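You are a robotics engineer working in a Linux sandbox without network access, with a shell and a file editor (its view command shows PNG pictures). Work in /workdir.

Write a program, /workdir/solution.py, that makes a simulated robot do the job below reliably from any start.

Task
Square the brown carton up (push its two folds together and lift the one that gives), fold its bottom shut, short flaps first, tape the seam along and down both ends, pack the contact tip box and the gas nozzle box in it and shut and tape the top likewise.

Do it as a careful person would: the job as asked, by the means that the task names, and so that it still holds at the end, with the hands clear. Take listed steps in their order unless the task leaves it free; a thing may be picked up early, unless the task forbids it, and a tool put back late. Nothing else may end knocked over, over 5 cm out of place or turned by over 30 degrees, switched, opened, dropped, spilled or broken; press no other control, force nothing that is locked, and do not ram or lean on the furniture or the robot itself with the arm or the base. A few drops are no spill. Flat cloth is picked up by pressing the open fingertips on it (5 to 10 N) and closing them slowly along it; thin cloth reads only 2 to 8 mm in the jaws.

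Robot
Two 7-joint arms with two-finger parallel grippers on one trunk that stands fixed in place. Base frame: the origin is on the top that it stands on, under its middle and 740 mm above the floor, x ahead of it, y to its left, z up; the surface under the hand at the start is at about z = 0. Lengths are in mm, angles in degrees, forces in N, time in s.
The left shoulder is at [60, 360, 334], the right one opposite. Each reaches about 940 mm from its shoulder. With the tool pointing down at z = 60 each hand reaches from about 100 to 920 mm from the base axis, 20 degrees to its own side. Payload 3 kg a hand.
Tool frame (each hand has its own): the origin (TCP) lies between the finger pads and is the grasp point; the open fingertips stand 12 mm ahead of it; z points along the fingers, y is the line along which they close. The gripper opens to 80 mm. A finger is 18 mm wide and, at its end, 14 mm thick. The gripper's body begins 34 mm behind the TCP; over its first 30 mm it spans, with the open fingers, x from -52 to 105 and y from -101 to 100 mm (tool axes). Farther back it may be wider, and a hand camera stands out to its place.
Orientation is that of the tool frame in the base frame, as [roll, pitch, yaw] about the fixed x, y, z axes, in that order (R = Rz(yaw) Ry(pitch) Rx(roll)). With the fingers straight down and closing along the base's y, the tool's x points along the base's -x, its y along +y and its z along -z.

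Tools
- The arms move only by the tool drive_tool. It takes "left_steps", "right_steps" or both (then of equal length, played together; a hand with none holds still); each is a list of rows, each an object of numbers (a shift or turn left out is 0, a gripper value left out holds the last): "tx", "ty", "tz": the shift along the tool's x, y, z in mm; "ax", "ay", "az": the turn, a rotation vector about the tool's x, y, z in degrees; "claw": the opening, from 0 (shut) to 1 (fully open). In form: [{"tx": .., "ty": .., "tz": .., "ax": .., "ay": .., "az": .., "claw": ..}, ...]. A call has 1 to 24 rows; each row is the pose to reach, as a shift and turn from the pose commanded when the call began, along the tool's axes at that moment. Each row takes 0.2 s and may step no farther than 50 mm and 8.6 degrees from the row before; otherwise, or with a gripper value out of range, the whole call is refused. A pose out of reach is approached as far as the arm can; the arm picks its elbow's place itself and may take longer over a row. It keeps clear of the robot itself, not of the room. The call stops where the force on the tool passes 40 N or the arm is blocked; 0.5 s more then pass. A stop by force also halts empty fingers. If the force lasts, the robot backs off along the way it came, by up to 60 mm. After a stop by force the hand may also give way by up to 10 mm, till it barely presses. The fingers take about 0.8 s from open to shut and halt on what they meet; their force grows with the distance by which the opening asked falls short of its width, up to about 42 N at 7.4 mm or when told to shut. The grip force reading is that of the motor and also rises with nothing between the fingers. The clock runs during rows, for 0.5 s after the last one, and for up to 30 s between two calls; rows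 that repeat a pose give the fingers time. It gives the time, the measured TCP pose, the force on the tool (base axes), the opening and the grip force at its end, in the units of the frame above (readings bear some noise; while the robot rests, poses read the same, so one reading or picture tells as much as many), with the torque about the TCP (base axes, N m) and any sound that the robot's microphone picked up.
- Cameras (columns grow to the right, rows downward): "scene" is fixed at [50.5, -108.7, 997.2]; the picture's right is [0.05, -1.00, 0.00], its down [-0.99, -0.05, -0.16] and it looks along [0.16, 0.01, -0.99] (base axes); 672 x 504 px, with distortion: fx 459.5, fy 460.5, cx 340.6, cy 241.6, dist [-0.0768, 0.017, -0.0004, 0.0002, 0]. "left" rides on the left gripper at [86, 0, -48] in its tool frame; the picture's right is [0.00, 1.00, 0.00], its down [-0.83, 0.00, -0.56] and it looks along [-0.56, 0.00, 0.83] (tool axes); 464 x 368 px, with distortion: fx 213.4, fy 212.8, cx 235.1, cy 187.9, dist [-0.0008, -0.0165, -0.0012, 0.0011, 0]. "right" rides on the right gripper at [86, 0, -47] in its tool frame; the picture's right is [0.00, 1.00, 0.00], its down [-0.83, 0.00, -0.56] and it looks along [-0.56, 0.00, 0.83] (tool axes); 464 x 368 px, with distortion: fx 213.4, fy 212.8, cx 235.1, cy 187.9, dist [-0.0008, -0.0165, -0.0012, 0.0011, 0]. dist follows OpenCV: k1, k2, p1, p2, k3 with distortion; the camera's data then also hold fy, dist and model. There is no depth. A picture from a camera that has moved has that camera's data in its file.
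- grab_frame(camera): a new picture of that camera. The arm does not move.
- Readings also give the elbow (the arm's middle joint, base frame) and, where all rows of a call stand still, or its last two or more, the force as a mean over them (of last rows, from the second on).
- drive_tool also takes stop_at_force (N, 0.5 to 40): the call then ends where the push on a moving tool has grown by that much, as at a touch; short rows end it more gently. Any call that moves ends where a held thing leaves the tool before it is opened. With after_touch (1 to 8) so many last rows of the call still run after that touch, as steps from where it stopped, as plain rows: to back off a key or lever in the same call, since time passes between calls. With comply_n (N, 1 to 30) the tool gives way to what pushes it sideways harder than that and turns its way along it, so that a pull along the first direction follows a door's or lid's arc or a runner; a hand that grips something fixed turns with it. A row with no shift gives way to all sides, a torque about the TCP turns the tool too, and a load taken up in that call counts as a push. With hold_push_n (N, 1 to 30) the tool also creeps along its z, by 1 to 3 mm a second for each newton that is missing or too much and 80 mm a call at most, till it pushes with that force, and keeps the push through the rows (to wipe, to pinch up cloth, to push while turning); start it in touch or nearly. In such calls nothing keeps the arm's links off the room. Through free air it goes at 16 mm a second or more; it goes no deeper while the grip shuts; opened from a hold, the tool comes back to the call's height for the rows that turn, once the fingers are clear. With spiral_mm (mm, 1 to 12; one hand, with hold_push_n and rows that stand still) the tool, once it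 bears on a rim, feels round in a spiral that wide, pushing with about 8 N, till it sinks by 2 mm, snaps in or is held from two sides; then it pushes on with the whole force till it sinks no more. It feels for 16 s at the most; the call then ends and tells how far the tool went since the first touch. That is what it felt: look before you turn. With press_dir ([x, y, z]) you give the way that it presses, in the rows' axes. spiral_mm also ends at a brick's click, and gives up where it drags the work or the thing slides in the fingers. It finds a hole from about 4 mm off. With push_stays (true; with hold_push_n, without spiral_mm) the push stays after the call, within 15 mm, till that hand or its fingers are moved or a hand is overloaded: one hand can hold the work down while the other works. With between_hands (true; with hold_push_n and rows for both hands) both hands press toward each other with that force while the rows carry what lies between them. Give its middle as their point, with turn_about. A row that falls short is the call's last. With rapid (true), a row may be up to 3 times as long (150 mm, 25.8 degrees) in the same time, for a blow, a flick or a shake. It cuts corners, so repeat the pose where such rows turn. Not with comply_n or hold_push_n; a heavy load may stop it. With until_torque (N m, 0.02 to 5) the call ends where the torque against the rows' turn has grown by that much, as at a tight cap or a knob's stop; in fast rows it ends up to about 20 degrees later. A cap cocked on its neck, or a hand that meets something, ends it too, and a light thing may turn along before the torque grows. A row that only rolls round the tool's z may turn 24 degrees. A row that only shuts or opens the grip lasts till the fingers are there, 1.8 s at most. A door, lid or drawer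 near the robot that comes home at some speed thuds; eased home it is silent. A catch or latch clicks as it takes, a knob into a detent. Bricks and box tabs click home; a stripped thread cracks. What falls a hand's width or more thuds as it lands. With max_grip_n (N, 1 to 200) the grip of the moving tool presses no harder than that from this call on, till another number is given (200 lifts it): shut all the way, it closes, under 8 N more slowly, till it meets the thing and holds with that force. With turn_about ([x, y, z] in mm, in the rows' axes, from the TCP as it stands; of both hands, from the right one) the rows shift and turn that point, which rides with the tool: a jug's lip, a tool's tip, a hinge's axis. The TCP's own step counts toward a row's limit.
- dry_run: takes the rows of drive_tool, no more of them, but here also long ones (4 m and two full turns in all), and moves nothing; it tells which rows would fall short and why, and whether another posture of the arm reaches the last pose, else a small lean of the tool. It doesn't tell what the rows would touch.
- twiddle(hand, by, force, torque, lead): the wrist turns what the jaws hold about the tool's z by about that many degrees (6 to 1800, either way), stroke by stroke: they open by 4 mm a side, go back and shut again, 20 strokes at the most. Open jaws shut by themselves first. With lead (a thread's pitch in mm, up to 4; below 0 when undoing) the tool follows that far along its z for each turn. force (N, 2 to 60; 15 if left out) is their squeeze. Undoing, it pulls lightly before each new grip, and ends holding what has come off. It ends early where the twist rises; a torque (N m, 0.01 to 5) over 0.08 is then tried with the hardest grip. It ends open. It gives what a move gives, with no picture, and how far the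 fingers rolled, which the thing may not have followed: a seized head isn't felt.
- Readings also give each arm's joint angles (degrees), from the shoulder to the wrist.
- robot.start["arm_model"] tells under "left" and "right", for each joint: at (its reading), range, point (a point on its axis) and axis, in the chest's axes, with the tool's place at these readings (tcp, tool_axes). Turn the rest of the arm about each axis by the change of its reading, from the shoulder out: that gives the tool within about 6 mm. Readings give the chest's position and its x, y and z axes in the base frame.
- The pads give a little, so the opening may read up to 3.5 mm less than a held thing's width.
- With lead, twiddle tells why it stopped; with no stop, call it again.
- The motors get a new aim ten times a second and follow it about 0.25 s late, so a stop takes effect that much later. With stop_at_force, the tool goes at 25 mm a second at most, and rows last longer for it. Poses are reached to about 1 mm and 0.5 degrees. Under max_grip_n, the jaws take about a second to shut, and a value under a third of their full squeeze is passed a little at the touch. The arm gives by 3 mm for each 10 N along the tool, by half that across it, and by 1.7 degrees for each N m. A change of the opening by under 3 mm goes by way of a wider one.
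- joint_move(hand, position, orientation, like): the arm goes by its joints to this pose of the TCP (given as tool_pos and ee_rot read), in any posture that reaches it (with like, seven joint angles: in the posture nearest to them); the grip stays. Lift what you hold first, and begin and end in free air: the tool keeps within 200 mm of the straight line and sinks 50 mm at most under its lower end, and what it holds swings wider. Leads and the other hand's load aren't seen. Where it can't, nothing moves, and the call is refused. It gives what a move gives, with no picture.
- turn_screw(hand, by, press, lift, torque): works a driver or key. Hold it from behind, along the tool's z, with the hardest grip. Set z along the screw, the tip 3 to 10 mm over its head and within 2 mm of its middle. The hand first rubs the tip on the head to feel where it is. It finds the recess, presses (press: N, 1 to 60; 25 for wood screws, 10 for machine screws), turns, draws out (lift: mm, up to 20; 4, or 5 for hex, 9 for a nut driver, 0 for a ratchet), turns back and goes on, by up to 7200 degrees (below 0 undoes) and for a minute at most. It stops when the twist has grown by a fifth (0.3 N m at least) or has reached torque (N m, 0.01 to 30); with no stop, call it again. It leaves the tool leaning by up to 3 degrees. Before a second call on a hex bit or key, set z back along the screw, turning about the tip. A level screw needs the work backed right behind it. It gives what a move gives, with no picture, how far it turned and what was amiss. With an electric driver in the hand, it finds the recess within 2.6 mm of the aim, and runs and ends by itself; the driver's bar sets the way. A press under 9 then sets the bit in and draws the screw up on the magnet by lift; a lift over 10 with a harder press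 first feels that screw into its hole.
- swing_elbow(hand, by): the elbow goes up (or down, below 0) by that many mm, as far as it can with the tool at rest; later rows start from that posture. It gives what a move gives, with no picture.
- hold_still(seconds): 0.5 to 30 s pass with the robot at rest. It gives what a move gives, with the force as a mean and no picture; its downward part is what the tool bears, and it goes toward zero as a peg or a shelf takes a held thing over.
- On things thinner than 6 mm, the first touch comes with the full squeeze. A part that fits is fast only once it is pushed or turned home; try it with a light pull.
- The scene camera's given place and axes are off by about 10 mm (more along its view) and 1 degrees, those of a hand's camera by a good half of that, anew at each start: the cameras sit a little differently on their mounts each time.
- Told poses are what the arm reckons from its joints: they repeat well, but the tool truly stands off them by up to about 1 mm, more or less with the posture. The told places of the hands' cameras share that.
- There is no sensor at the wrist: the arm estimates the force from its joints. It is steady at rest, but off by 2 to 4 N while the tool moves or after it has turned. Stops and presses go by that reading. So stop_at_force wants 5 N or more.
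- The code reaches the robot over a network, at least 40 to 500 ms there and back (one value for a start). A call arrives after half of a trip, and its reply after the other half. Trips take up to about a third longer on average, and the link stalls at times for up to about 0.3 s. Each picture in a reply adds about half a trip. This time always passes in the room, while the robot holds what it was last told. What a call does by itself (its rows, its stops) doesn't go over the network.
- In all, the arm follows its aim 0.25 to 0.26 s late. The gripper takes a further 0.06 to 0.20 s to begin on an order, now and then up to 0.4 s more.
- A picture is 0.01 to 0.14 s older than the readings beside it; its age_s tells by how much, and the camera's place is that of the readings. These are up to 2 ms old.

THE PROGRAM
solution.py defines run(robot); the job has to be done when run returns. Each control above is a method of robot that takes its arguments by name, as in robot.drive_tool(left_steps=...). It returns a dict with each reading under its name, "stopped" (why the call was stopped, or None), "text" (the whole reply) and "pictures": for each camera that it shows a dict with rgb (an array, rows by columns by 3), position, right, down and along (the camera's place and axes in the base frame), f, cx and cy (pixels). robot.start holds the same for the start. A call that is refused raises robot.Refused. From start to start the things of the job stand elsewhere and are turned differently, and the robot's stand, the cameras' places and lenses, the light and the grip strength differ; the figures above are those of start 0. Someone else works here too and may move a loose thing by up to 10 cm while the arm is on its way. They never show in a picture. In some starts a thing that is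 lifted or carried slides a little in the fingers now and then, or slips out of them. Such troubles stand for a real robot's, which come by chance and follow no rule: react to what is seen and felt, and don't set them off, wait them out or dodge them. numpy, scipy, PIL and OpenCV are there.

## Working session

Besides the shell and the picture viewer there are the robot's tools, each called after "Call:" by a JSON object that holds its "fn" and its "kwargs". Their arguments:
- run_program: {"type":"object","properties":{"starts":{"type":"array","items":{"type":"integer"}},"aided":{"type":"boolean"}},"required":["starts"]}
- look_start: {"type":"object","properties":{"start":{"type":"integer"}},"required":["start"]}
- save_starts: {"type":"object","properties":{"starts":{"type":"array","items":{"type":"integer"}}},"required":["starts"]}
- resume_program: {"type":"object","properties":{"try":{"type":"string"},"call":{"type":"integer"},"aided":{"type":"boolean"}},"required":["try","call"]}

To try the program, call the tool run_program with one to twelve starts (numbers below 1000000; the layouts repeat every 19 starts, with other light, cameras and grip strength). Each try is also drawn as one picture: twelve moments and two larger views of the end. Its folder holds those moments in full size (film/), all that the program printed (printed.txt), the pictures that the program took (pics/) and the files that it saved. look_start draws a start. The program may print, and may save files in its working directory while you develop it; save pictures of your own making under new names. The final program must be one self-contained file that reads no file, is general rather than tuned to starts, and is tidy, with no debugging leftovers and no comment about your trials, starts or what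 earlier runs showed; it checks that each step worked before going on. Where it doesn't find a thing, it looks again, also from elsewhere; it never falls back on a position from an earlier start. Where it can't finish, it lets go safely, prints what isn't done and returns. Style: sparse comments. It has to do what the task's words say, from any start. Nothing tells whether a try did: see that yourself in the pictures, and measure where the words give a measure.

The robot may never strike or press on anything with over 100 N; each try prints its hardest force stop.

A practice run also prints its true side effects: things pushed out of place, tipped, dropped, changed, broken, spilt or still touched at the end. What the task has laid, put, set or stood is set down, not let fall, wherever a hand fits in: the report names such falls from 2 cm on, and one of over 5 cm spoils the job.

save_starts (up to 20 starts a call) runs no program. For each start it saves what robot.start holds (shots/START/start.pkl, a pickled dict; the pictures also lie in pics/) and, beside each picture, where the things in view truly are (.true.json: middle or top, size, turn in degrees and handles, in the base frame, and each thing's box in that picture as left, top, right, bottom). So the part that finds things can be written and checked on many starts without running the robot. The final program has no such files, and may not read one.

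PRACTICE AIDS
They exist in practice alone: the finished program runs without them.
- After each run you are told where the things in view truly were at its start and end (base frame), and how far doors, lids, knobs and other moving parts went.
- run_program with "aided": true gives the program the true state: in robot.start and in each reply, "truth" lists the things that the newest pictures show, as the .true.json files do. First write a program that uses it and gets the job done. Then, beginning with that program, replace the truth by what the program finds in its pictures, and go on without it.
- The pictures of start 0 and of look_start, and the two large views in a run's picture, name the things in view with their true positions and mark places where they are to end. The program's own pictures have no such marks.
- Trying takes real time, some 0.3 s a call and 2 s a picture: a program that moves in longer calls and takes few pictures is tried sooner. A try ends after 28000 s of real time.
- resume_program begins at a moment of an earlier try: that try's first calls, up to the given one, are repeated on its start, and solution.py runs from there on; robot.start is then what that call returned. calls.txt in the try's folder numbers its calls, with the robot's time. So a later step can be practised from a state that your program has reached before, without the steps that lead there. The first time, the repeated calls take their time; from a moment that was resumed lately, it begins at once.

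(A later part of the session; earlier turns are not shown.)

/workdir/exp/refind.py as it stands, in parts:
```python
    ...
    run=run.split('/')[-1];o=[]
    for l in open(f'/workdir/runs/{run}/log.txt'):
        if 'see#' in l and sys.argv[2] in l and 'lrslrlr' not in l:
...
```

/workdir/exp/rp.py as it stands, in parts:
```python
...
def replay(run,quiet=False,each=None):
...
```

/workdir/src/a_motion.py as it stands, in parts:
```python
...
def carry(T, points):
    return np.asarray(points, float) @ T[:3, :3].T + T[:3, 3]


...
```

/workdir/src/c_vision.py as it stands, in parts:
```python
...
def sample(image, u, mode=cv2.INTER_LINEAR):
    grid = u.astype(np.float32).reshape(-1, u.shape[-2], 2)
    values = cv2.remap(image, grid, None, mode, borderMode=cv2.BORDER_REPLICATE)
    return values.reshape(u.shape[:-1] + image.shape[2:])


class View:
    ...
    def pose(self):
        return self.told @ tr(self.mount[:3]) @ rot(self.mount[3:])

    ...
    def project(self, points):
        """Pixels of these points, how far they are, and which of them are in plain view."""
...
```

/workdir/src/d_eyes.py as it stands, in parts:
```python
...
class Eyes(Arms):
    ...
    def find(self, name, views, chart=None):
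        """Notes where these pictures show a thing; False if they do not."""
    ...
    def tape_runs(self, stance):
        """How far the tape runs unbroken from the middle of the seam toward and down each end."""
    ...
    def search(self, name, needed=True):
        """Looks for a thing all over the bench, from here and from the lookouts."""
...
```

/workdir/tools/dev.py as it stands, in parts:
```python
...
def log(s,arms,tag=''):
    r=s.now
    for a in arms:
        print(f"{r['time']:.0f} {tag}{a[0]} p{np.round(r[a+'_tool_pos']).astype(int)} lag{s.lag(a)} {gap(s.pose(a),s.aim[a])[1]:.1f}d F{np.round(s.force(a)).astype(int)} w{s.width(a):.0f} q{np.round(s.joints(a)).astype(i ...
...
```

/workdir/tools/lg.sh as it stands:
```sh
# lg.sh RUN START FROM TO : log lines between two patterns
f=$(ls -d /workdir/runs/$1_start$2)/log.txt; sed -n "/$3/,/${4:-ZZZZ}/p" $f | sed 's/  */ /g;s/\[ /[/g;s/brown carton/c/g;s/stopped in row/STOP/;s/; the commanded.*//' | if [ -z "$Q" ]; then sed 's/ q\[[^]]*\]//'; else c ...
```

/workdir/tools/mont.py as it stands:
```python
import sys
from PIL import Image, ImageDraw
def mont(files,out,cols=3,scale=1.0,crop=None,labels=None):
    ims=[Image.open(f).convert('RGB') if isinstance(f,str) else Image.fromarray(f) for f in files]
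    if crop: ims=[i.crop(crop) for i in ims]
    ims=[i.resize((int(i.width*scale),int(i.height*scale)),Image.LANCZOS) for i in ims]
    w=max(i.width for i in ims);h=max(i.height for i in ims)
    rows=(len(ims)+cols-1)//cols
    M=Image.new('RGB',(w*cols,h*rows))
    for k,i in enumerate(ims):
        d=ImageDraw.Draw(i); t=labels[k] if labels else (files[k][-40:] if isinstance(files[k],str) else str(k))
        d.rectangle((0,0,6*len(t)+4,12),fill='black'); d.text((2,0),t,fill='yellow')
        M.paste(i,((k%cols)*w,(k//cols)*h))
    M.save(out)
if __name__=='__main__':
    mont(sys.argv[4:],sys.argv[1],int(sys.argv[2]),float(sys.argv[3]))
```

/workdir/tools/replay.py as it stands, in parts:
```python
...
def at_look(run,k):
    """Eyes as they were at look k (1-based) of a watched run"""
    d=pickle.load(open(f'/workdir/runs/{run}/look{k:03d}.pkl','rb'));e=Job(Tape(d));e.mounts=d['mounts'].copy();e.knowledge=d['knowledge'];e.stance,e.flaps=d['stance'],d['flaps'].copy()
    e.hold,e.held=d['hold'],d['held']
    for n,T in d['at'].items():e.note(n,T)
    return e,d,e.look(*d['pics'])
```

Call:
{"fn": "run_program", "kwargs": {"starts": [39,40,45,46,51], "aided": true}}

```text
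start 39: the program did not end by itself; ended at 1458 s after 705 calls; force stops 0; side effects: tape gun is still touched; picture: runs/046_start39/film.png
truly, at the start (base frame, mm): brown carton middle [248.0, 112.0, 2.0], turned 87.0 degrees; contact tip box middle [249.0, -139.0, 14.0], turned 136.0 degrees; brown carton inside top [287.0, 109.0, 74.0], turned 87.0 degrees; gas nozzle box middle [96.0, -111.0, 18.0], turned 31.0 degrees; brown carton back bottom flap middle [336.0, 247.0, 11.0], turned to 0.0 degrees (shut 90.0, open 0.0); brown carton right bottom flap middle [334.0, 277.0, 4.0], turned to -0.0 degrees (shut 90.0, open 0.0); brown carton left bottom flap middle [323.0, 77.0, 8.0], turned to 0.0 degrees (shut 90.0, open 0.0); brown carton back wall middle [255.0, 251.0, 11.0], turned to 178.0 degrees (shut 90.0, open 0.0); brown carton front bottom flap middle [329.0, 107.0, 2.0], turned to 0.0 degrees (shut 90.0, open 0.0); brown carton left wall middle [246.0, 81.0, 8.0], turned to 2.0 degrees (shut 90.0, open 0.0); brown carton back top flap middle [174.0, 255.0, 11.0], turned to 0.0 degrees (shut 90.0, open 0.0)
truly, at the end (base frame, mm): brown carton middle [206.0, 116.0, 47.0], turned 92.0 degrees; red tape gun middle [508.0, 357.0, 213.0], turned 162.0 degrees; brown carton back top flap middle [314.0, 120.0, 93.0], turned to 90.1 degrees (shut 90.0, open 0.0); brown carton back wall middle [350.0, 121.0, 47.0], turned to 90.2 degrees (shut 90.0, open 0.0); brown carton front top flap middle [242.0, 118.0, 93.0], turned to 90.2 degrees (shut 90.0, open 0.0); brown carton left top flap middle [280.0, 53.0, 89.0], turned to 89.8 degrees (shut 90.0, open 0.0)
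truly, parts that move: brown carton back bottom flap turns from 90 (shut) to 0 (open) degrees: 0 at the start, -0.6 to 90.4 on the way, 90 at the end; brown carton right bottom flap turns from 90 (shut) to 0 (open) degrees: -0 at the start, -0 to 106.8 on the way, 89.7 at the end; brown carton left bottom flap turns from 90 (shut) to 0 (open) degrees: 0 at the start, 0 to 104.5 on the way, 89.8 at the end; brown carton back wall turns from 90 (shut) to 0 (open) degrees: 178 at the start, 46.5 to 178 on the way, 90.2 at the end; brown carton front bottom flap turns from 90 (shut) to 0 (open) degrees: 0 at the start, -1.2 to 90.3 on the way, 90 at the end; brown carton left wall turns from 90 (shut) to 0 (open) degrees: 2 at the start, 2 to 133.5 on the way, 89.8 at the end; brown carton back top flap turns from 90 (shut) to 0 (open) degrees: 0 at the start, 0 to 90.3 on the way, 90.1 at the end; brown carton front top flap turns from 90 (shut) to 0 (open) degrees: 0 at the start, -0.7 to 90.3 on the way, 90.2 at the end

start 40: the program ran to its end; ended at 928 s after 536 calls; force stops 0; side effects: none; picture: runs/046_start40/film.png
truly, at the start (base frame, mm): contact tip box middle [312.0, 47.0, 14.0], turned 60.0 degrees; brown carton inside top [130.0, -124.0, 74.0], turned -92.0 degrees; gas nozzle box middle [349.0, -90.0, 18.0], turned -96.0 degrees; leaflet middle [572.0, -322.0, 128.0], turned -98.0 degrees; brown carton back top flap middle [246.0, -268.0, 11.0], turned to 0.0 degrees (shut 90.0, open 0.0); brown carton back wall middle [164.0, -265.0, 11.0], turned to 178.0 degrees (shut 90.0, open 0.0); red tape gun middle [134.0, -580.0, 29.0], turned -11.0 degrees; brown carton front top flap middle [251.0, -128.0, 2.0], turned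 to 0.0 degrees (shut 90.0, open 0.0); brown carton left top flap middle [248.0, -98.0, 8.0], turned to 0.0 degrees (shut 90.0, open 0.0); brown carton back bottom flap middle [83.0, -263.0, 11.0], turned to 0.0 degrees (shut 90.0, open 0.0); brown carton left wall middle [170.0, -96.0, 8.0], turned to 2.0 degrees (shut 90.0, open 0.0); drive roller box middle [695.0, 300.0, 16.0], turned -90.0 degrees
truly, at the end (base frame, mm): brown carton middle [349.0, 111.0, 47.0], turned -89.0 degrees; leaflet middle [572.0, -322.0, 128.0], turned -98.0 degrees; drive roller box middle [695.0, 300.0, 16.0], turned -90.0 degrees
truly, parts that move: brown carton back top flap turns from 90 (shut) to 0 (open) degrees: 0 at the start, -0.6 to 90.3 on the way, 90.3 at the end; brown carton back wall turns from 90 (shut) to 0 (open) degrees: 178 at the start, 46.6 to 178 on the way, 90.2 at the end; brown carton front top flap turns from 90 (shut) to 0 (open) degrees: 0 at the start, 0 to 90.4 on the way, 90.3 at the end; brown carton left top flap turns from 90 (shut) to 0 (open) degrees: 0 at the start, 0 to 106.6 on the way, 89.9 at the end; brown carton back bottom flap turns from 90 (shut) to 0 (open) degrees: 0 at the start, -1.9 to 90.4 on the way, 89.8 at the end; brown carton left wall turns from 90 (shut) to 0 (open) degrees: 2 at the start, 2 to 133.4 on the way, 89.8 at the end; brown carton front bottom flap turns from 90 (shut) to 0 (open) degrees: 0 at the start, -0.8 to 90.3 on the way, 89.8 at the end; brown carton left bottom flap turns from 90 (shut) to 0 (open) degrees: 0 at the start, 0 to 106.7 on the way, 89.7 at the end

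start 45: the program ran to its end; ended at 1217 s after 720 calls; force stops 0; side effects: none; picture: runs/046_start45/film.png
truly, at the start (base frame, mm): contact tip box middle [154.0, -220.0, 14.0], turned 167.0 degrees; brown carton inside top [196.0, 168.0, 74.0], turned 21.0 degrees; gas nozzle box middle [101.0, -29.0, 18.0], turned -88.0 degrees; red tape gun middle [246.0, 475.0, 29.0], turned 180.0 degrees; brown carton back top flap middle [283.0, 331.0, 11.0], turned to 0.0 degrees (shut 90.0, open 0.0); brown carton back wall middle [312.0, 255.0, 11.0], turned to 178.0 degrees (shut 90.0, open 0.0); brown carton right bottom flap middle [368.0, 194.0, 4.0], turned to -0.0 degrees (shut 90.0, open 0.0); brown carton back bottom flap middle [342.0, 180.0, 11.0], turned to 0.0 degrees (shut 90.0, open 0.0); brown carton left top flap middle [126.0, 266.0, 8.0], turned to 0.0 degrees (shut 90.0, open 0.0)
truly, at the end (base frame, mm): brown carton middle [366.0, 116.0, 117.0], turned 92.0 degrees; contact tip box middle [91.0, -160.0, 14.0], turned -180.0 degrees; gas nozzle box middle [371.0, -480.0, 18.0], turned 0.0 degrees; brown carton front bottom flap middle [346.0, 116.0, 192.0], turned to 33.6 degrees (shut 90.0, open 0.0); brown carton right bottom flap middle [291.0, 181.0, 160.0], turned to 86.5 degrees (shut 90.0, open 0.0); brown carton right wall middle [291.0, 217.0, 117.0], turned to 89.4 degrees (shut 90.0, open 0.0)
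truly, parts that move: brown carton back top flap turns from 90 (shut) to 0 (open) degrees: 0 at the start, 0 to 0.6 on the way, 0.6 at the end; brown carton back wall turns from 90 (shut) to 0 (open) degrees: 178 at the start, 46.5 to 178 on the way, 90.6 at the end; brown carton right bottom flap turns from 90 (shut) to 0 (open) degrees: -0 at the start, -0 to 106.9 on the way, 86.5 at the end; brown carton back bottom flap turns from 90 (shut) to 0 (open) degrees: 0 at the start, -0.7 to 88.9 on the way, 42.2 at the end; brown carton left top flap turns from 90 (shut) to 0 (open) degrees: 0 at the start, 0 to 0 on the way, 0 at the end; brown carton right wall turns from 90 (shut) to 0 (open) degrees: 2 at the start, 2 to 133.5 on the way, 89.4 at the end; brown carton front bottom flap turns from 90 (shut) to 0 (open) degrees: 0 at the start, -1.2 to 90.2 on the way, 33.6 at the end; brown carton front top flap turns from 90 (shut) to 0 (open) degrees: 0 at the start, -0.9 to 2.3 on the way, 0.2 at the end
TROUBLE could not tape the seam
TROUBLE could not tape the seam

start 46: the program ran to its end; ended at 754 s after 406 calls; force stops 0; side effects: none; picture: runs/046_start46/film.png
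truly, at the start (base frame, mm): contact tip box middle [357.0, 13.0, 14.0], turned 70.0 degrees; brown carton inside top [59.0, -186.0, 74.0], turned -84.0 degrees; gas nozzle box middle [130.0, 36.0, 18.0], turned 38.0 degrees; leaflet middle [555.0, -158.0, 128.0], turned -104.0 degrees; red tape gun middle [139.0, -520.0, 29.0], turned 3.0 degrees; brown carton back top flap middle [195.0, -312.0, 11.0], turned to 0.0 degrees (shut 90.0, open 0.0); brown carton back wall middle [114.0, -321.0, 11.0], turned to 178.0 degrees (shut 90.0, open 0.0); brown carton left top flap middle [172.0, -143.0, 8.0], turned to 0.0 degrees (shut 90.0, open 0.0); brown carton front top flap middle [180.0, -173.0, 2.0], turned to 0.0 degrees (shut 90.0, open 0.0); brown carton back bottom flap middle [34.0, -330.0, 11.0], turned to 0.0 degrees (shut 90.0, open 0.0)
truly, at the end (base frame, mm): brown carton middle [175.0, 111.0, 117.0], turned -86.0 degrees; contact tip box middle [445.0, -479.0, 14.0], turned 0.0 degrees; brown carton inside top [246.0, 116.0, 156.0], turned -86.0 degrees; gas nozzle box middle [345.0, 480.0, 18.0], turned 0.0 degrees; leaflet middle [579.0, -172.0, 128.0], turned -98.0 degrees; drive roller box middle [695.0, 400.0, 16.0], turned -90.0 degrees; brown carton left bottom flap middle [242.0, 181.0, 158.0], turned to 89.9 degrees (shut 90.0, open 0.0); brown carton back bottom flap middle [283.0, 118.0, 162.0], turned to 90.2 degrees (shut 90.0, open 0.0); brown carton left wall middle [240.0, 217.0, 117.0], turned to 89.8 degrees (shut 90.0, open 0.0)
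truly, parts that move: brown carton back top flap turns from 90 (shut) to 0 (open) degrees: 0 at the start, -1 to 1.1 on the way, 0.5 at the end; brown carton back wall turns from 90 (shut) to 0 (open) degrees: 178 at the start, 47.1 to 178 on the way, 90.2 at the end; brown carton left top flap turns from 90 (shut) to 0 (open) degrees: 0 at the start, 0 to 0.2 on the way, 0.2 at the end; brown carton front top flap turns from 90 (shut) to 0 (open) degrees: 0 at the start, 0 to 5.8 on the way, 1.8 at the end; brown carton back bottom flap turns from 90 (shut) to 0 (open) degrees: 0 at the start, -1.1 to 90.3 on the way, 90.2 at the end; brown carton left wall turns from 90 (shut) to 0 (open) degrees: 2 at the start, 2 to 132.9 on the way, 89.8 at the end; brown carton front bottom flap turns from 90 (shut) to 0 (open) degrees: 0 at the start, -0.7 to 90.3 on the way, 90.3 at the end; brown carton left bottom flap turns from 90 (shut) to 0 (open) degrees: 0 at the start, 0 to 105.8 on the way, 89.9 at the end
TROUBLE the arms cannot follow the planned move
TROUBLE the arms cannot follow the planned move

start 51: the program ran to its end; ended at 982 s after 537 calls; force stops 0; side effects: none; picture: runs/046_start51/film.png
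truly, at the start (base frame, mm): brown carton middle [291.0, 247.0, 2.0], turned 155.0 degrees; contact tip box middle [359.0, -116.0, 14.0], turned -52.0 degrees; brown carton inside top [308.0, 282.0, 74.0], turned 155.0 degrees; gas nozzle box middle [276.0, 11.0, 18.0], turned 128.0 degrees; red tape gun middle [322.0, 507.0, 29.0], turned 170.0 degrees; brown carton left bottom flap middle [351.0, 304.0, 8.0], turned to 0.0 degrees (shut 90.0, open 0.0); brown carton front bottom flap middle [326.0, 320.0, 2.0], turned to 0.0 degrees (shut 90.0, open 0.0); brown carton back bottom flap middle [199.0, 380.0, 11.0], turned to 0.0 degrees (shut 90.0, open 0.0); brown carton left wall middle [318.0, 234.0, 8.0], turned to 2.0 degrees (shut 90.0, open 0.0); brown carton left top flap middle [285.0, 164.0, 8.0], turned to 0.0 degrees (shut 90.0, open 0.0)
truly, at the end (base frame, mm): brown carton middle [225.0, 109.0, 47.0], turned 90.0 degrees
truly, parts that move: brown carton left bottom flap turns from 90 (shut) to 0 (open) degrees: 0 at the start, 0 to 105.1 on the way, 89.6 at the end; brown carton front bottom flap turns from 90 (shut) to 0 (open) degrees: 0 at the start, -1.3 to 90.3 on the way, 89.7 at the end; brown carton back bottom flap turns from 90 (shut) to 0 (open) degrees: 0 at the start, -0.3 to 90.3 on the way, 90 at the end; brown carton left wall turns from 90 (shut) to 0 (open) degrees: 2 at the start, 2 to 133.4 on the way, 89.8 at the end; brown carton left top flap turns from 90 (shut) to 0 (open) degrees: 0 at the start, 0 to 104.1 on the way, 89.9 at the end; brown carton front top flap turns from 90 (shut) to 0 (open) degrees: 0 at the start, -0.3 to 90.3 on the way, 90.2 at the end; brown carton back wall turns from 90 (shut) to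 0 (open) degrees: 178 at the start, 46.6 to 178 on the way, 90.2 at the end; brown carton back top flap turns from 90 (shut) to 0 (open) degrees: 0 at the start, 0 to 90.3 on the way, 90.2 at the end
```

```bash
cd /workdir; for s in 39 40 45 46 51; do echo "## $s"; grep -E "=====|TAPE|TROUBLE|FAIL|in carton|cpu|Stopped|The carton|Error|LOST" runs/046_start$s/log.txt | cut -c1-130 | tr '\n' ';' | sed 's/=====//g;s/  */ /g'; echo; done
```

```text
## 39
 find the things 0 19:50:10; choose the work place 40 19:51:06; bring the tape gun over 40 19:51:09; make room 40 19:51:09; square the carton 91 19:52:03; stand it bottom up 194 19:54:27; fold the bottom 236 19:55:31; tape the bottom 376 19:58:06; TAPE bottom up [62 64]; stand it upright 547 20:02:35; TAPE bottom up [-104 -104]; pack the boxes 595 20:03:33; in carton 49; in carton 54; fold the top 694 20:05:16; tape the top 820 20:07:22; TAPE upright [ 8 68]; TAPE upright [ 8 68]; TAPE upright [ 8 68];
## 40
 find the things 0 19:50:07; choose the work place 34 19:51:03; bring the tape gun over 34 19:51:07; make room 94 19:52:30; square the carton 161 19:54:01; stand it bottom up 246 19:56:15; fold the bottom 281 19:56:58; see#19 brown c bottom up s 0.08 0.00 LOST err [2.2 0.8] 0.7 [53. 53. -0. -0.] skew 3 87; tape the bottom 392 19:59:15; TAPE bottom up [46 66]; stand it upright 519 20:02:34; TAPE bottom up [-104 -104]; pack the boxes 564 20:03:33; in carton 35; see#37 brown c upright s 0.13 0.33 LOST err [1.7 1. ] -0.1 [ 0. -0. 0. 1.] skew 2 90; in carton 105; fold the top 639 20:04:53; tape the top 748 20:06:52; TAPE upright [68 68]; put the tape gun back 872 20:09:55;The carton is squared, packed, and taped at the bottom and the top.;919 FAIL r p[ 68 -585 142] lag[0. 0. 0.] 0.0d F[-2 0 -1] w46 q[-14 -25 -74 160 151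 -28 -50] ;921 FAIL r p[ 70 -585 143] lag[0. 0. 0.] 0.0d F[-2 0 0] w46 q[-14 -25 -73 159 151 -28 -50] ;cpu 73 MB 248;
## 45
 find the things 0 19:50:23; choose the work place 33 19:51:14; bring the tape gun over 33 19:51:15; make room 33 19:51:15; square the carton 105 19:52:40; stand it bottom up 209 19:55:20; fold the bottom 238 19:55:57; tape the bottom 351 19:58:06; TAPE bottom up [-104 -104]; TAPE bottom up [-104 -104]; TAPE bottom up [-104 -104]; TAPE bottom up [-104 -104]; TAPE bottom up [-104 -104];TROUBLE could not tape the seam ['go', 'tape']; tape the bottom 759 20:06:54; TAPE bottom up [-104 -104]; TAPE bottom up [-104 -104]; TAPE bottom up [-104 -104]; TAPE bottom up [-104 -104]; TAPE bottom up [-104 -104];TROUBLE could not tape the seam ['go', 'tape'];Stopped: could not tape the seam. Not done: tape the bottom, stand it upright, pack the boxes, fold the top, tape the top, put the;cpu 83 MB 249;
## 46
 find the things 0 19:50:09; choose the work place 34 19:51:05; bring the tape gun over 34 19:51:08; make room 100 19:52:35; square the carton 174 19:54:24; stand it bottom up 270 19:56:38; fold the bottom 305 19:57:20; tape the bottom 410 19:59:28; TAPE bottom up [24 24]; TAPE bottom up [64 64]; stand it upright 669 20:06:02;TROUBLE the arms cannot follow the planned move ['go', '<lambda>', 'turn_over', 'perform']; stand it upright 685 20:06:21;TROUBLE the arms cannot follow the planned move ['go', '<lambda>', 'turn_over', 'perform'];Stopped: the arms cannot follow the planned move. Not done: stand it upright, pack the boxes, fold the top, tape the top, put the ; hold#42 0.30 LOST true [ -1. 0.4 -19.2] 17;747 FAIL r p[ 91 -584 167] lag[0. 0. 0.] 0.0d F[ 0 -1 0] w46 q[ 46 11 -135 156 -164 -33 58] ;cpu 78 MB 249;
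## 51
 find the things 0 19:50:09; choose the work place 35 19:50:58; bring the tape gun over 35 19:51:02; make room 35 19:51:02; square the carton 110 19:52:30; stand it bottom up 205 19:55:03; fold the bottom 239 19:55:48; tape the bottom 355 19:58:02; TAPE bottom up [44 64]; stand it upright 488 20:01:45; see#28 brown c bottom up s 0.20 0.00 LOST err [0.1 0.7] -0.2 [90. 90. 90. 90.] skew 0 90; TAPE bottom up [-104 -104]; pack the boxes 532 20:02:37; in carton 63; in carton 51; fold the top 608 20:04:02; tape the top 718 20:05:59; TAPE upright [26 68]; TAPE upright [68 68]; put the tape gun back 973 20:12:05;The carton is squared, packed, and taped at the bottom and the top.;cpu 68 MB 249;
```

View /workdir/runs/046_start51/film.png

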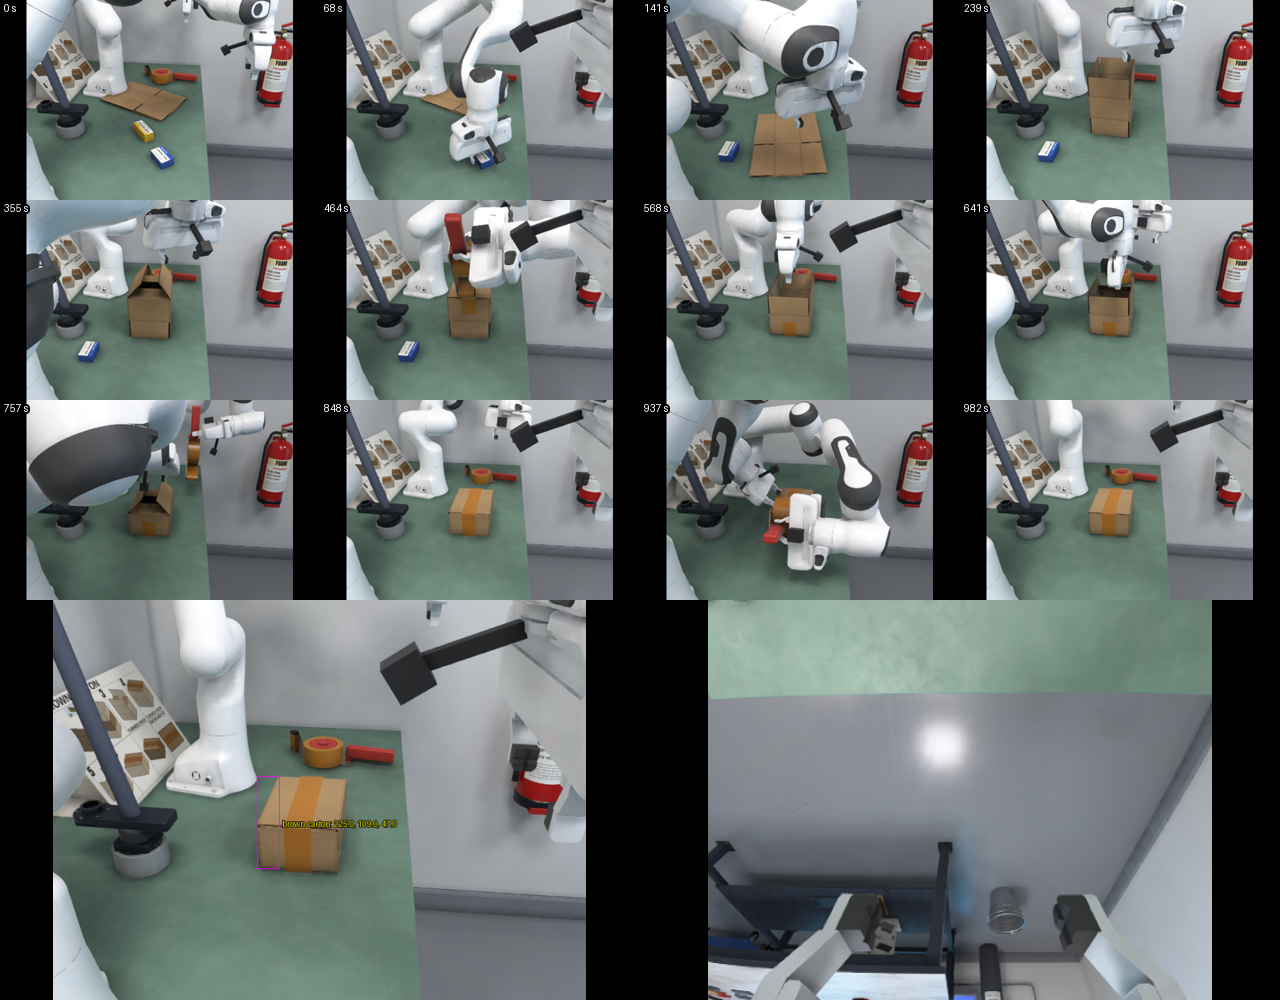

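```bash
cd /workdir; W=170 bash tools/lg.sh 046 45 "tape the bottom 351" "TAPE" | head -70
```

```text
===== tape the bottom 351 19:58:06
 > pick_script ['red tape gun', 'left'] 9 l[83 65 -84 164 75 67 -74] m8 c56 0.2s
364 l p[533 401 400] lag[0.1 -0.5 0. ] 0.0d F[2 1 2] w55 
 see#22 red tap l 0.73 0.88 [246.6 473.9] 179.9 err [0.6 -1.1] -0.1
373 l p[298 491 62] lag[-0.1 -0.2 0.3] 0.3d F[0 0 2] w55 
375 l p[291 491 30] lag[-0.3 0.2 0. ] 0.2d F[1 0 2] w55 
377 l p[291 492 30] lag[-0.4 0.3 0.1] 0.1d F[0 0 2] w22 
379 l p[292 491 50] lag[0.1 -0.2 0.1] 0.6d F[1 -1 -3] w22 
380 l p[292 491 92] lag[0.1 -0.4 0.2] 0.3d F[-1 0 -5] w22 
 > tape_script [-10, 27] 14 l[-54 -1 55 134 5 124 -182] m27 c47 r[-51 41 105 148 -48 30 -2] m17 c28 1.7s
 hold#23 0.74 [-2.7 0. -13. ] 16 true [-1.6 -0. -13.5] 16
 hold#24 0.85 [0. 0. -0.] 0 true [1.2 0. -0.2] -0
 > put_script ['left'] 12 l[-106 -64 99 157 57 71 -68] m17 c24 0.1s
REFUSED joint_move left [-106. -64. 99. 157. 57. 71. -68.] it found no way there; nothing moved
 hold#25 0.88 [0. 0. -0.] 0 true [1.5 0. -0.2] 0
409 l p[291 509 49] lag[0.2 0.2 -0.1] 0.2d F[1 0 -3] w22 
410 l p[291 510 31] lag[0.3 0.6 1. ] 0.2d F[-1 -1 -1] w22 
412 l p[292 510 30] lag[0.4 0.7 0.7] 0.4d F[0 0 2] w46 
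414 l p[321 509 86] lag[0.3 -0. 0.2] 0.2d F[-1 1 -1] w46 
415 l p[321 509 85] lag[0.3 0.1 0.1] 0.2d F[-1 1 -1] w80 
418 r p[533 -401 400] lag[-0.1 0.4 0. ] 0.2d F[0 0 0] w80 
 see#26 brown c bottom up slr 0.72 0.92 [295.8 116.5] 91.8 err [1.8 1.7] 0.3 [86. 86. 42. 34.] skew 1 89
 TAPE bottom up [-104 -104]
```

```bash
cd /workdir; W=150 bash tools/lg.sh 046 39 "tape the top" "TAPE" | sed -n 1,75p
```

```text
===== tape the top 820 20:07:22
 > pick_script ['red tape gun', 'left'] 9 l[63 81 -83 164 82 82 -74] m8 c50 0.2s
832 l p[533 401 400] lag[-0.1 -0.1 0.1] 0.2d F[0 2 0] w55 
 see#44 red tap l 0.64 0.82 [183.2 537.9] -167.3 err [1.2 -2.1] -0.3
844 l p[229 568 62] lag[-0. 0. 0.2] 0.2d F[0 1 0] w55 
847 l p[223 565 30] lag[0.1 -0.1 -0.2] 0.2d F[0 2 0] w55 
849 l p[223 565 30] lag[0.1 -0.2 -0.2] 0.1d F[0 1 0] w22 
851 l p[224 564 50] lag[0.3 -0.4 0.3] 0.1d F[-1 2 -6] w22 
852 l p[224 564 92] lag[0.2 -0.3 -0.3] 0.1d F[0 1 -5] w22 
 > tape_script [-10, 27] 14 l[-6 6 7 139 4 113 -182] m27 c64 r[-39 50 89 147 -74 30 16] m20 c30 2.2s
REFUSED joint_move left [12. 2. -26. 110. -4. 128. -159.] it found no way there; nothing moved
 hold#45 0.72 [-0. 0. -0.] 0 true [0.8 0.5 -0.4] 1
 see#46 brown c upright s 0.65 0.93 [280.7 120.2] 90.7 err [-0.3 3.2] -0.6 [86. 86. 43. 40.] skew 2 90
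877 r p[284 67 165] lag[0.9 0.1 0.4] 0.2d F[0 0 5] w80 
879 r p[284 68 133] lag[0.8 0.4 1.9] 0.3d F[1 0 9] w80 
881 r p[284 68 120] lag[0.3 0.5 3.1] 0.3d F[2 -1 12] w55 
882 r p[284 68 109] lag[0.5 0.5 4.2] 0.1d F[1 -2 17] w40 
884 l p[280 294 235] lag[-0.2 -0.2 -0.3] 0.1d F[-4 4 -1] w22 
886 l p[280 278 236] lag[-0.2 0.6 0. ] 1.0d F[-5 7 -2] w22 
 trim [-1.3 0. 0. ]
887 l p[280 278 235] lag[-0.3 1. -0.4] 1.2d F[-5 7 -2] w22 
 trim [-1.4 0. 0. ]
890 l p[281 277 276] lag[0. 0.9 0. ] 1.1d F[-4 6 -2] w22 
895 l p[281 220 296] lag[-0.4 -0.1 0.3] 0.3d F[-4 3 -2] w22 heard:rip
897 l p[282 204 296] lag[0.4 -0.5 1.8] 0.3d F[-4 5 6] w22 
 trim [-1.4 0. -1.2]
898 l p[283 186 296] lag[0.3 -0.1 2.9] 0.5d F[-4 5 11] w22 heard:rip
903 r p[217 107 143] lag[0.7 0.5 0. ] 0.3d F[-2 -4 3] w40 
904 r p[216 106 118] lag[-0. -0.1 0.1] 0.3d F[-1 -4 4] w80 
906 r p[217 107 109] lag[0.6 0.1 4.5] 0.5d F[-1 -6 17] w80 
 hold#47 0.76 [-0. 0. -0.] 0 true [0.8 -0.1 0.6] 1
917 l p[288 -113 223] lag[0.1 0.1 -0.1] 0.3d F[-1 3 0] w22 heard:rip, rip
 hold#48 0.83 [-0. 0. -0.] 0 true [-0.3 1.9 0.1] 1
923 l p[288 -158 185] lag[-0.3 -0.7 0.6] 0.6d F[-1 0 -2] w22 heard:rip
 trim [-0.2 0. -1.2]
924 l p[288 -157 179] lag[0.1 -0.5 0.4] 0.9d F[-1 -2 -4] w22 heard:rip
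 trim [0.5 0. -1.2]
926 l p[288 -156 153] lag[-0.4 -0.9 1. ] 1.0d F[0 -3 -2] w22 heard:rip
928 l p[288 -184 152] lag[-0.4 0.3 0.2] 0.5d F[-1 3 -4] w22 
931 l p[287 -131 306] lag[-0.5 0.1 -0. ] 0.2d F[-2 3 -3] w22 heard:snap
933 r p[204 106 189] lag[0.9 0.1 0.5] 0.2d F[-2 -4 1] w80 
 hold#49 0.78 [-0. 0. -0.] 0 true [0.8 -0.5 0.1] 1
 > put_script ['left'] 7 l[19 22 -65 153 -157 -25 94] m7 c18 0.8s
REFUSED joint_move left [30. 7. -67. 152. -152. -25. 79.] it found no way there; nothing moved
REFUSED joint_move left [30. 7. -67. 152. -152. -25. 79.] it found no way there; nothing moved
 hold#50 0.87 [-0. 0. -0.] 0 true [0.7 -0.2 -1.3] 2
963 l p[210 533 49] lag[0.5 -0.6 0.7] 0.2d F[-2 1 -4] w22 
965 l p[210 534 30] lag[0.2 -0.1 0.9] 1.0d F[1 -1 1] w22 
968 l p[210 534 30] lag[0.3 -0.1 1.2] 0.9d F[1 0 1] w46 
970 l p[222 530 91] lag[-0. -0.1 0.2] 0.1d F[1 0 -1] w46 
971 l p[222 530 91] lag[0.1 -0.2 -0. ] 0.1d F[1 -1 -1] w80 
980 r p[534 -401 400] lag[0.4 0.1 -0.3] 0.2d F[1 0 1] w80 
 see#51 brown c upright slr 0.84 0.97 [281.2 118.4] 91.2 err [1.1 0.4] -0.4 [90. 90. 90. 90.] skew -0 90
 TAPE upright [8 68]
```

```bash
cd /workdir; grep -E "hold#|tape_script|pick_script \['red" runs/046_start45/log.txt | cut -c1-130 | sed 's/  */ /g' | head -40; for s in 39 40 46 51; do echo "## $s"; grep -E "hold#" runs/046_start$s/log.txt | awk '{$1="";print}' | sed 's/  */ /g' | awk -F'true' '{printf "%s;", $2}'; echo; done; cat exp/tp1.py
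```

```text
 > pick_script ['red tape gun', 'left'] 9 l[ 83 65 -84 164 75 67 -74] m8 c56 0.2s
 > tape_script [-10, 27] 14 l[ -54 -1 55 134 5 124 -182] m27 c47 r[-51 41 105 148 -48 30 -2] m17 c28 1.7s
 hold#23 0.74 [ -2.7 0. -13. ] 16 true [ -1.6 -0. -13.5] 16
 hold#24 0.85 [ 0. 0. -0.] 0 true [ 1.2 0. -0.2] -0
 hold#25 0.88 [ 0. 0. -0.] 0 true [ 1.5 0. -0.2] 0
 > pick_script ['red tape gun', 'left'] 9 l[ 78 56 -85 163 70 59 -74] m9 c59 0.1s
 > tape_script [-10, 27] 14 l[ -57 -1 59 134 5 124 -182] m27 c46 r[-54 35 108 149 -39 26 -8] m17 c35 1.7s
 > tape_script [-10, 27] 15 l[ -24 0 25 134 5 124 -182] m27 c75 r[-54 35 108 149 -39 26 -8] m17 c33 1.1s
 hold#28 0.74 [ -2.4 0. -13.3] 16 true [ -1.1 0.2 -13.7] 16
 hold#29 0.84 [ 0. 0. -0.] 0 true [ 1.4 0.1 -0.1] -0
 hold#30 0.88 [ 0. 0. -0.] 0 true [ 1.2 -0.3 -0.3] 0
 > pick_script ['red tape gun', 'left'] 9 l[ 78 56 -85 163 70 59 -74] m9 c59 0.1s
 > tape_script [-10, 27] 14 l[ -57 -1 58 134 5 124 -182] m27 c46 r[-54 35 108 149 -39 26 -8] m17 c35 1.7s
 hold#33 0.74 [ -2.5 0. -12.6] 16 true [ -0.7 -0.1 -12.6] 15
 hold#34 0.87 [ 0. 0. -0.] 0 true [ 1.5 -0.1 -0. ] -0
 hold#35 0.89 [ 0. 0. -0.] 0 true [ 1.8 -0.2 0.2] -0
 > pick_script ['red tape gun', 'left'] 9 l[ 78 56 -85 163 70 59 -74] m9 c59 0.1s
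 > tape_script [-10, 27] 14 l[ -55 -1 56 134 5 124 -182] m27 c47 r[-54 35 108 149 -39 26 -8] m17 c35 1.0s
 hold#38 0.73 [ -2.3 0. -13.1] 16 true [ -0.7 -0.4 -13.7] 16
 hold#39 0.85 [-0. 0. -0.] -0 true [1.4 0.1 0. ] -0
 hold#40 0.89 [-0. 0. -0.] -0 true [ 0.8 -0.4 0.3] -0
 > pick_script ['red tape gun', 'left'] 9 l[ 78 56 -85 163 70 59 -74] m9 c59 0.1s
 > tape_script [-10, 27] 14 l[ -56 -1 58 134 5 124 -182] m27 c46 r[-54 35 108 149 -39 26 -8] m17 c34 1.3s
 > tape_script [-10, 27] 15 l[ -28 -1 29 134 5 124 -182] m27 c71 r[-54 35 108 149 -39 26 -8] m17 c32 1.4s
 hold#43 0.78 [ -1.7 0. -13.1] 16 true [ -0.4 -0.2 -13.1] 16
 hold#44 0.87 [-0. 0. 0.] -0 true [0.8 0.1 0.2] -0
 hold#45 0.88 [-0. 0. 0.] -0 true [ 0.8 -0.4 0.3] -1
 > pick_script ['red tape gun', 'left'] 9 l[ 78 56 -85 163 70 59 -74] m9 c59 0.1s
 > tape_script [-10, 27] 14 l[ -55 -1 56 134 5 124 -182] m27 c47 r[-54 35 108 149 -39 26 -8] m17 c34 0.7s
 hold#49 0.78 [ -1.6 0. -12.2] 16 true [ -0. -0.1 -12.1] 15
 hold#50 0.87 [-0. 0. -0.] -0 true [1.1 0.1 0.2] -1
 hold#51 0.89 [-0. 0. -0.] -0 true [ 0.8 -0.3 -0.2] -0
 > pick_script ['red tape gun', 'left'] 9 l[ 78 56 -85 163 70 59 -74] m9 c59 0.1s
 > tape_script [-10, 27] 14 l[ -56 -1 57 134 5 124 -182] m27 c46 r[-54 35 108 149 -39 26 -8] m17 c34 1.3s
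 > tape_script [-10, 27] 15 l[ -88 33 92 135 -1 123 -152] m29 c42 r[-54 35 108 149 -39 26 -8] m17 c32 1.2s
 hold#54 0.74 [ -2.7 -0. -12.5] 16 true [ -1.4 -0.2 -12.5] 15
 hold#55 0.84 [-0. 0. -0.] -0 true [ 1.5 -0.1 0.5] -0
 hold#56 0.88 [-0. 0. -0.] -0 true [ 1.8 -0.3 -0.2] 1
 > pick_script ['red tape gun', 'left'] 9 l[ 78 56 -85 163 70 59 -74] m9 c59 0.1s
 > tape_script [-10, 27] 14 l[ -58 -1 59 134 5 124 -182] m27 c45 r[-54 35 108 149 -39 26 -8] m17 c34 0.7s
## 39
 [-3.6 -0.4 -1. ] 2; [-0.7 3.1 0.9] -0; [0.6 2.6 0.7] 0; [ 1.2 -0.7 0.2] -0; [ 0.9 -0.3 -0.1] 1; [ 0.8 0.5 -0.4] 1; [ 0.8 -0.1 0.6] 1; [-0.3 1.9 0.1] 1; [ 0.8 -0.5 0.1] 1; [ 0.7 -0.2 -1.3] 2; [ 0.6 0.6 -1.4] 1; [-0.2 0.8 -0.1] 1; [-0. 2. -0.8] 1; [-0.2 -0.8 -0.9] 1; [ 0.7 -0.5 -1.7] 3; [ 0.7 -0.5 -0.2] 1; [ 0.1 0.4 -0.5] 1; [-0.4 1.8 0.2] 1; [ 0.6 -0.9 -0.6] 1; [-0. -0.5 -0.8] 1; [ 0.8 0. -0.9] 1; [0.4 0. 0.2] 1; [0.3 1.8 0.2] 1; [ 0.7 -1.4 -0.1] 1;
## 40
 [ 1.2 0.1 -1. ] -0; [ 0.1 -0.3 -0.4] 0; [-1. 0.1 -0.3] 1; [-1.3 0.2 0.2] 1; [-2.1 0.9 -0.1] 0; [-0.9 0.1 -0.3] 0; [-8. -0.9 20.5] -5; [-0.5 0.2 -0.9] 1; [-0.9 0.3 -0.5] 1; [-1.1 1.3 -0.4] 1; [-1.4 0.1 -0.2] 1; [-9.8 0. 19.6] -4; [ 2.2 -0. 0.3] 0; [ 2.2 0. -0.5] 0;
## 46
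 [1.8 0.2 3.9] -4; [2.3 0.6 0.9] 1; [0.7 0.1 0.5] 0; [-0.3 0.2 -0.6] 1; [-1.9 1.7 -1.3] 1; [ 2. 0.9 -0.6] 0; [ 1.1 -0.8 0.4] 1; [ 0.8 0. -0.2] 1; [ 0.1 -0.1 -0.6] 1; [-0.8 0.9 -1. ] 1; [ 0.5 0.1 -0.6] 0; [-0.3 0.1 -0.3] 1; [ -1. 0.4 -19.2] 17; [-10. 0.1 -23.3] 16;
## 51
 [ 0. -0.4 -0.1] 1; [-0.5 -0.4 -0.1] 0; [-0.3 1. -0.4] 1; [-0.8 -0.7 0.2] 1; [-0.7 0.5 -0.6] 2; [-0.5 -0.2 -0. ] 0; [ 0.1 0.2 -0.8] 1; [-0.9 0.8 -0.7] 1; [-0.2 -0.1 -0.4] 0; [-1.5 0.6 -2.3] 3; [ 0.1 -0.4 -0.3] 1; [ 0.5 -0.6 -0.1] 0; [-0.7 1. -0.7] 0; [-1.1 -0.3 -3.2] 3; [-0.4 0.4 -0.4] 0;
exec(open('/workdir/tools/replay.py').read())
ims=[]
for run,idx in (('043_start13',(24,)),('043_start2',(24,44)),('042_start13',(21,26)),('042_start2',(25,))):
    D,e=calibrated(run,False)
    for i in idx:
        d=D[i];use(e,d);e.stance,e.flaps=d['stance'],np.full(4,90.);e.at[CARTON]=true_pose(d['truth'],CARTON,e);e.spot(CARTON,*CAMERAS);F=e.at[CARTON]@tr(0,0,RIM[e.stance])
        s,y=np.meshgrid(np.arange(-170,171.),np.arange(-74,75.),indexing='xy');P=np.dstack([s.clip(-104,104),y,np.where(abs(s)>104,104-abs(s),0)+2]);N=np.dstack([np.sign(s)*(abs(s)>104),0*s,abs(s)<=104])
        row=[]
        for v in e.views:
            u,far,seen=v.project(carry(F,P));eye=carry(inv(F),v.pose()[:3,3]);seen&=((eye-P)*N).sum(2)/far>.15
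            row+=[(sample(v.rgb,u)*seen[...,None]).astype('u1')]
        w=[np.dstack([np.clip(sample(v.kinds['warmth'],v.project(carry(F,P))[0])*4,0,255)*(r.sum(2)>0)]*3).astype('u1') for v,r in zip(e.views,row)]
        ims.append(np.hstack(row+w))
cv2.imwrite('v/a.png',np.vstack(ims)[...,::-1])
```

View /workdir/runs/046_start39/film.png

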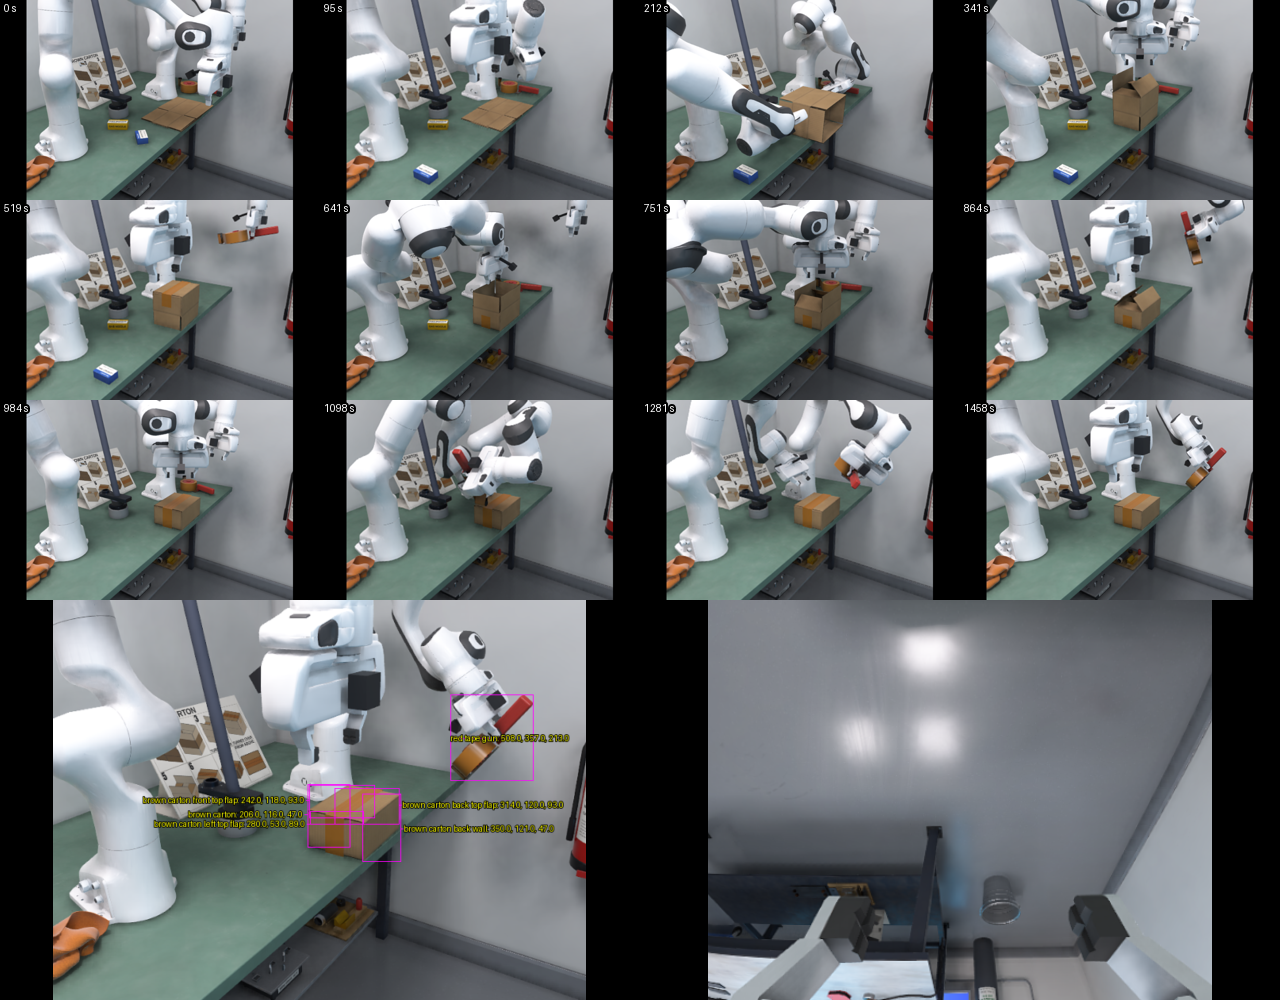

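```bash
cd /workdir; cat > exp/tp2.py <<'E'
exec(open('/workdir/tools/replay.py').read())
import re
ims=[]
for spec in sys.argv[1:]:
    run,_,pick=spec.partition(':');L=open(f'runs/{run}/log.txt').read().split('\n');ks=[]
    for i,l in enumerate(L):
        if 'TAPE' in l and '-104' not in l:
            ks.append(int(re.search(r'see#(\d+)',[x for x in L[:i] if 'see#' in x][-1]).group(1)))
    for k in [ks[int(i)] for i in pick.split(',')] if pick else ks:
        e,d,V=at_look(run,k);e.flaps[:]=90;e.find(CARTON,V);F=e.at[CARTON]@tr(0,0,RIM[e.stance]);print(run,k,e.stance,e.tape_runs(e.stance))
        s,y=np.meshgrid(np.arange(-170,171.),np.arange(-74,75.),indexing='xy');P=np.dstack([s.clip(-104,104),y,np.where(abs(s)>104,104-abs(s),0)+2]);N=np.dstack([np.sign(s)*(abs(s)>104),0*s,abs(s)<=104])
        row=[]
        for v in e.views:
            u,far,seen=v.project(carry(F,P));eye=carry(inv(F),v.pose()[:3,3]);seen&=((eye-P)*N).sum(2)/far>.15
            row+=[(sample(v.rgb,u)*seen[...,None]).astype('u1')]
        ims.append(np.hstack(row))
cv2.imwrite('v/a.png',np.vstack(ims)[...,::-1])
E
python3 exp/tp2.py 046_start39:0,1,3 046_start46 046_start51:0,1 046_start40
```

```text
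046_start39 26 bottom up [62 64]
046_start39 51 upright [ 8 68]
046_start39 67 upright [ 8 68]
046_start46 30 bottom up [24 24]
046_start46 38 bottom up [64 64]
046_start51 27 bottom up [44 64]
046_start51 52 upright [26 68]
046_start40 30 bottom up [46 66]
046_start40 57 upright [68 68]
```

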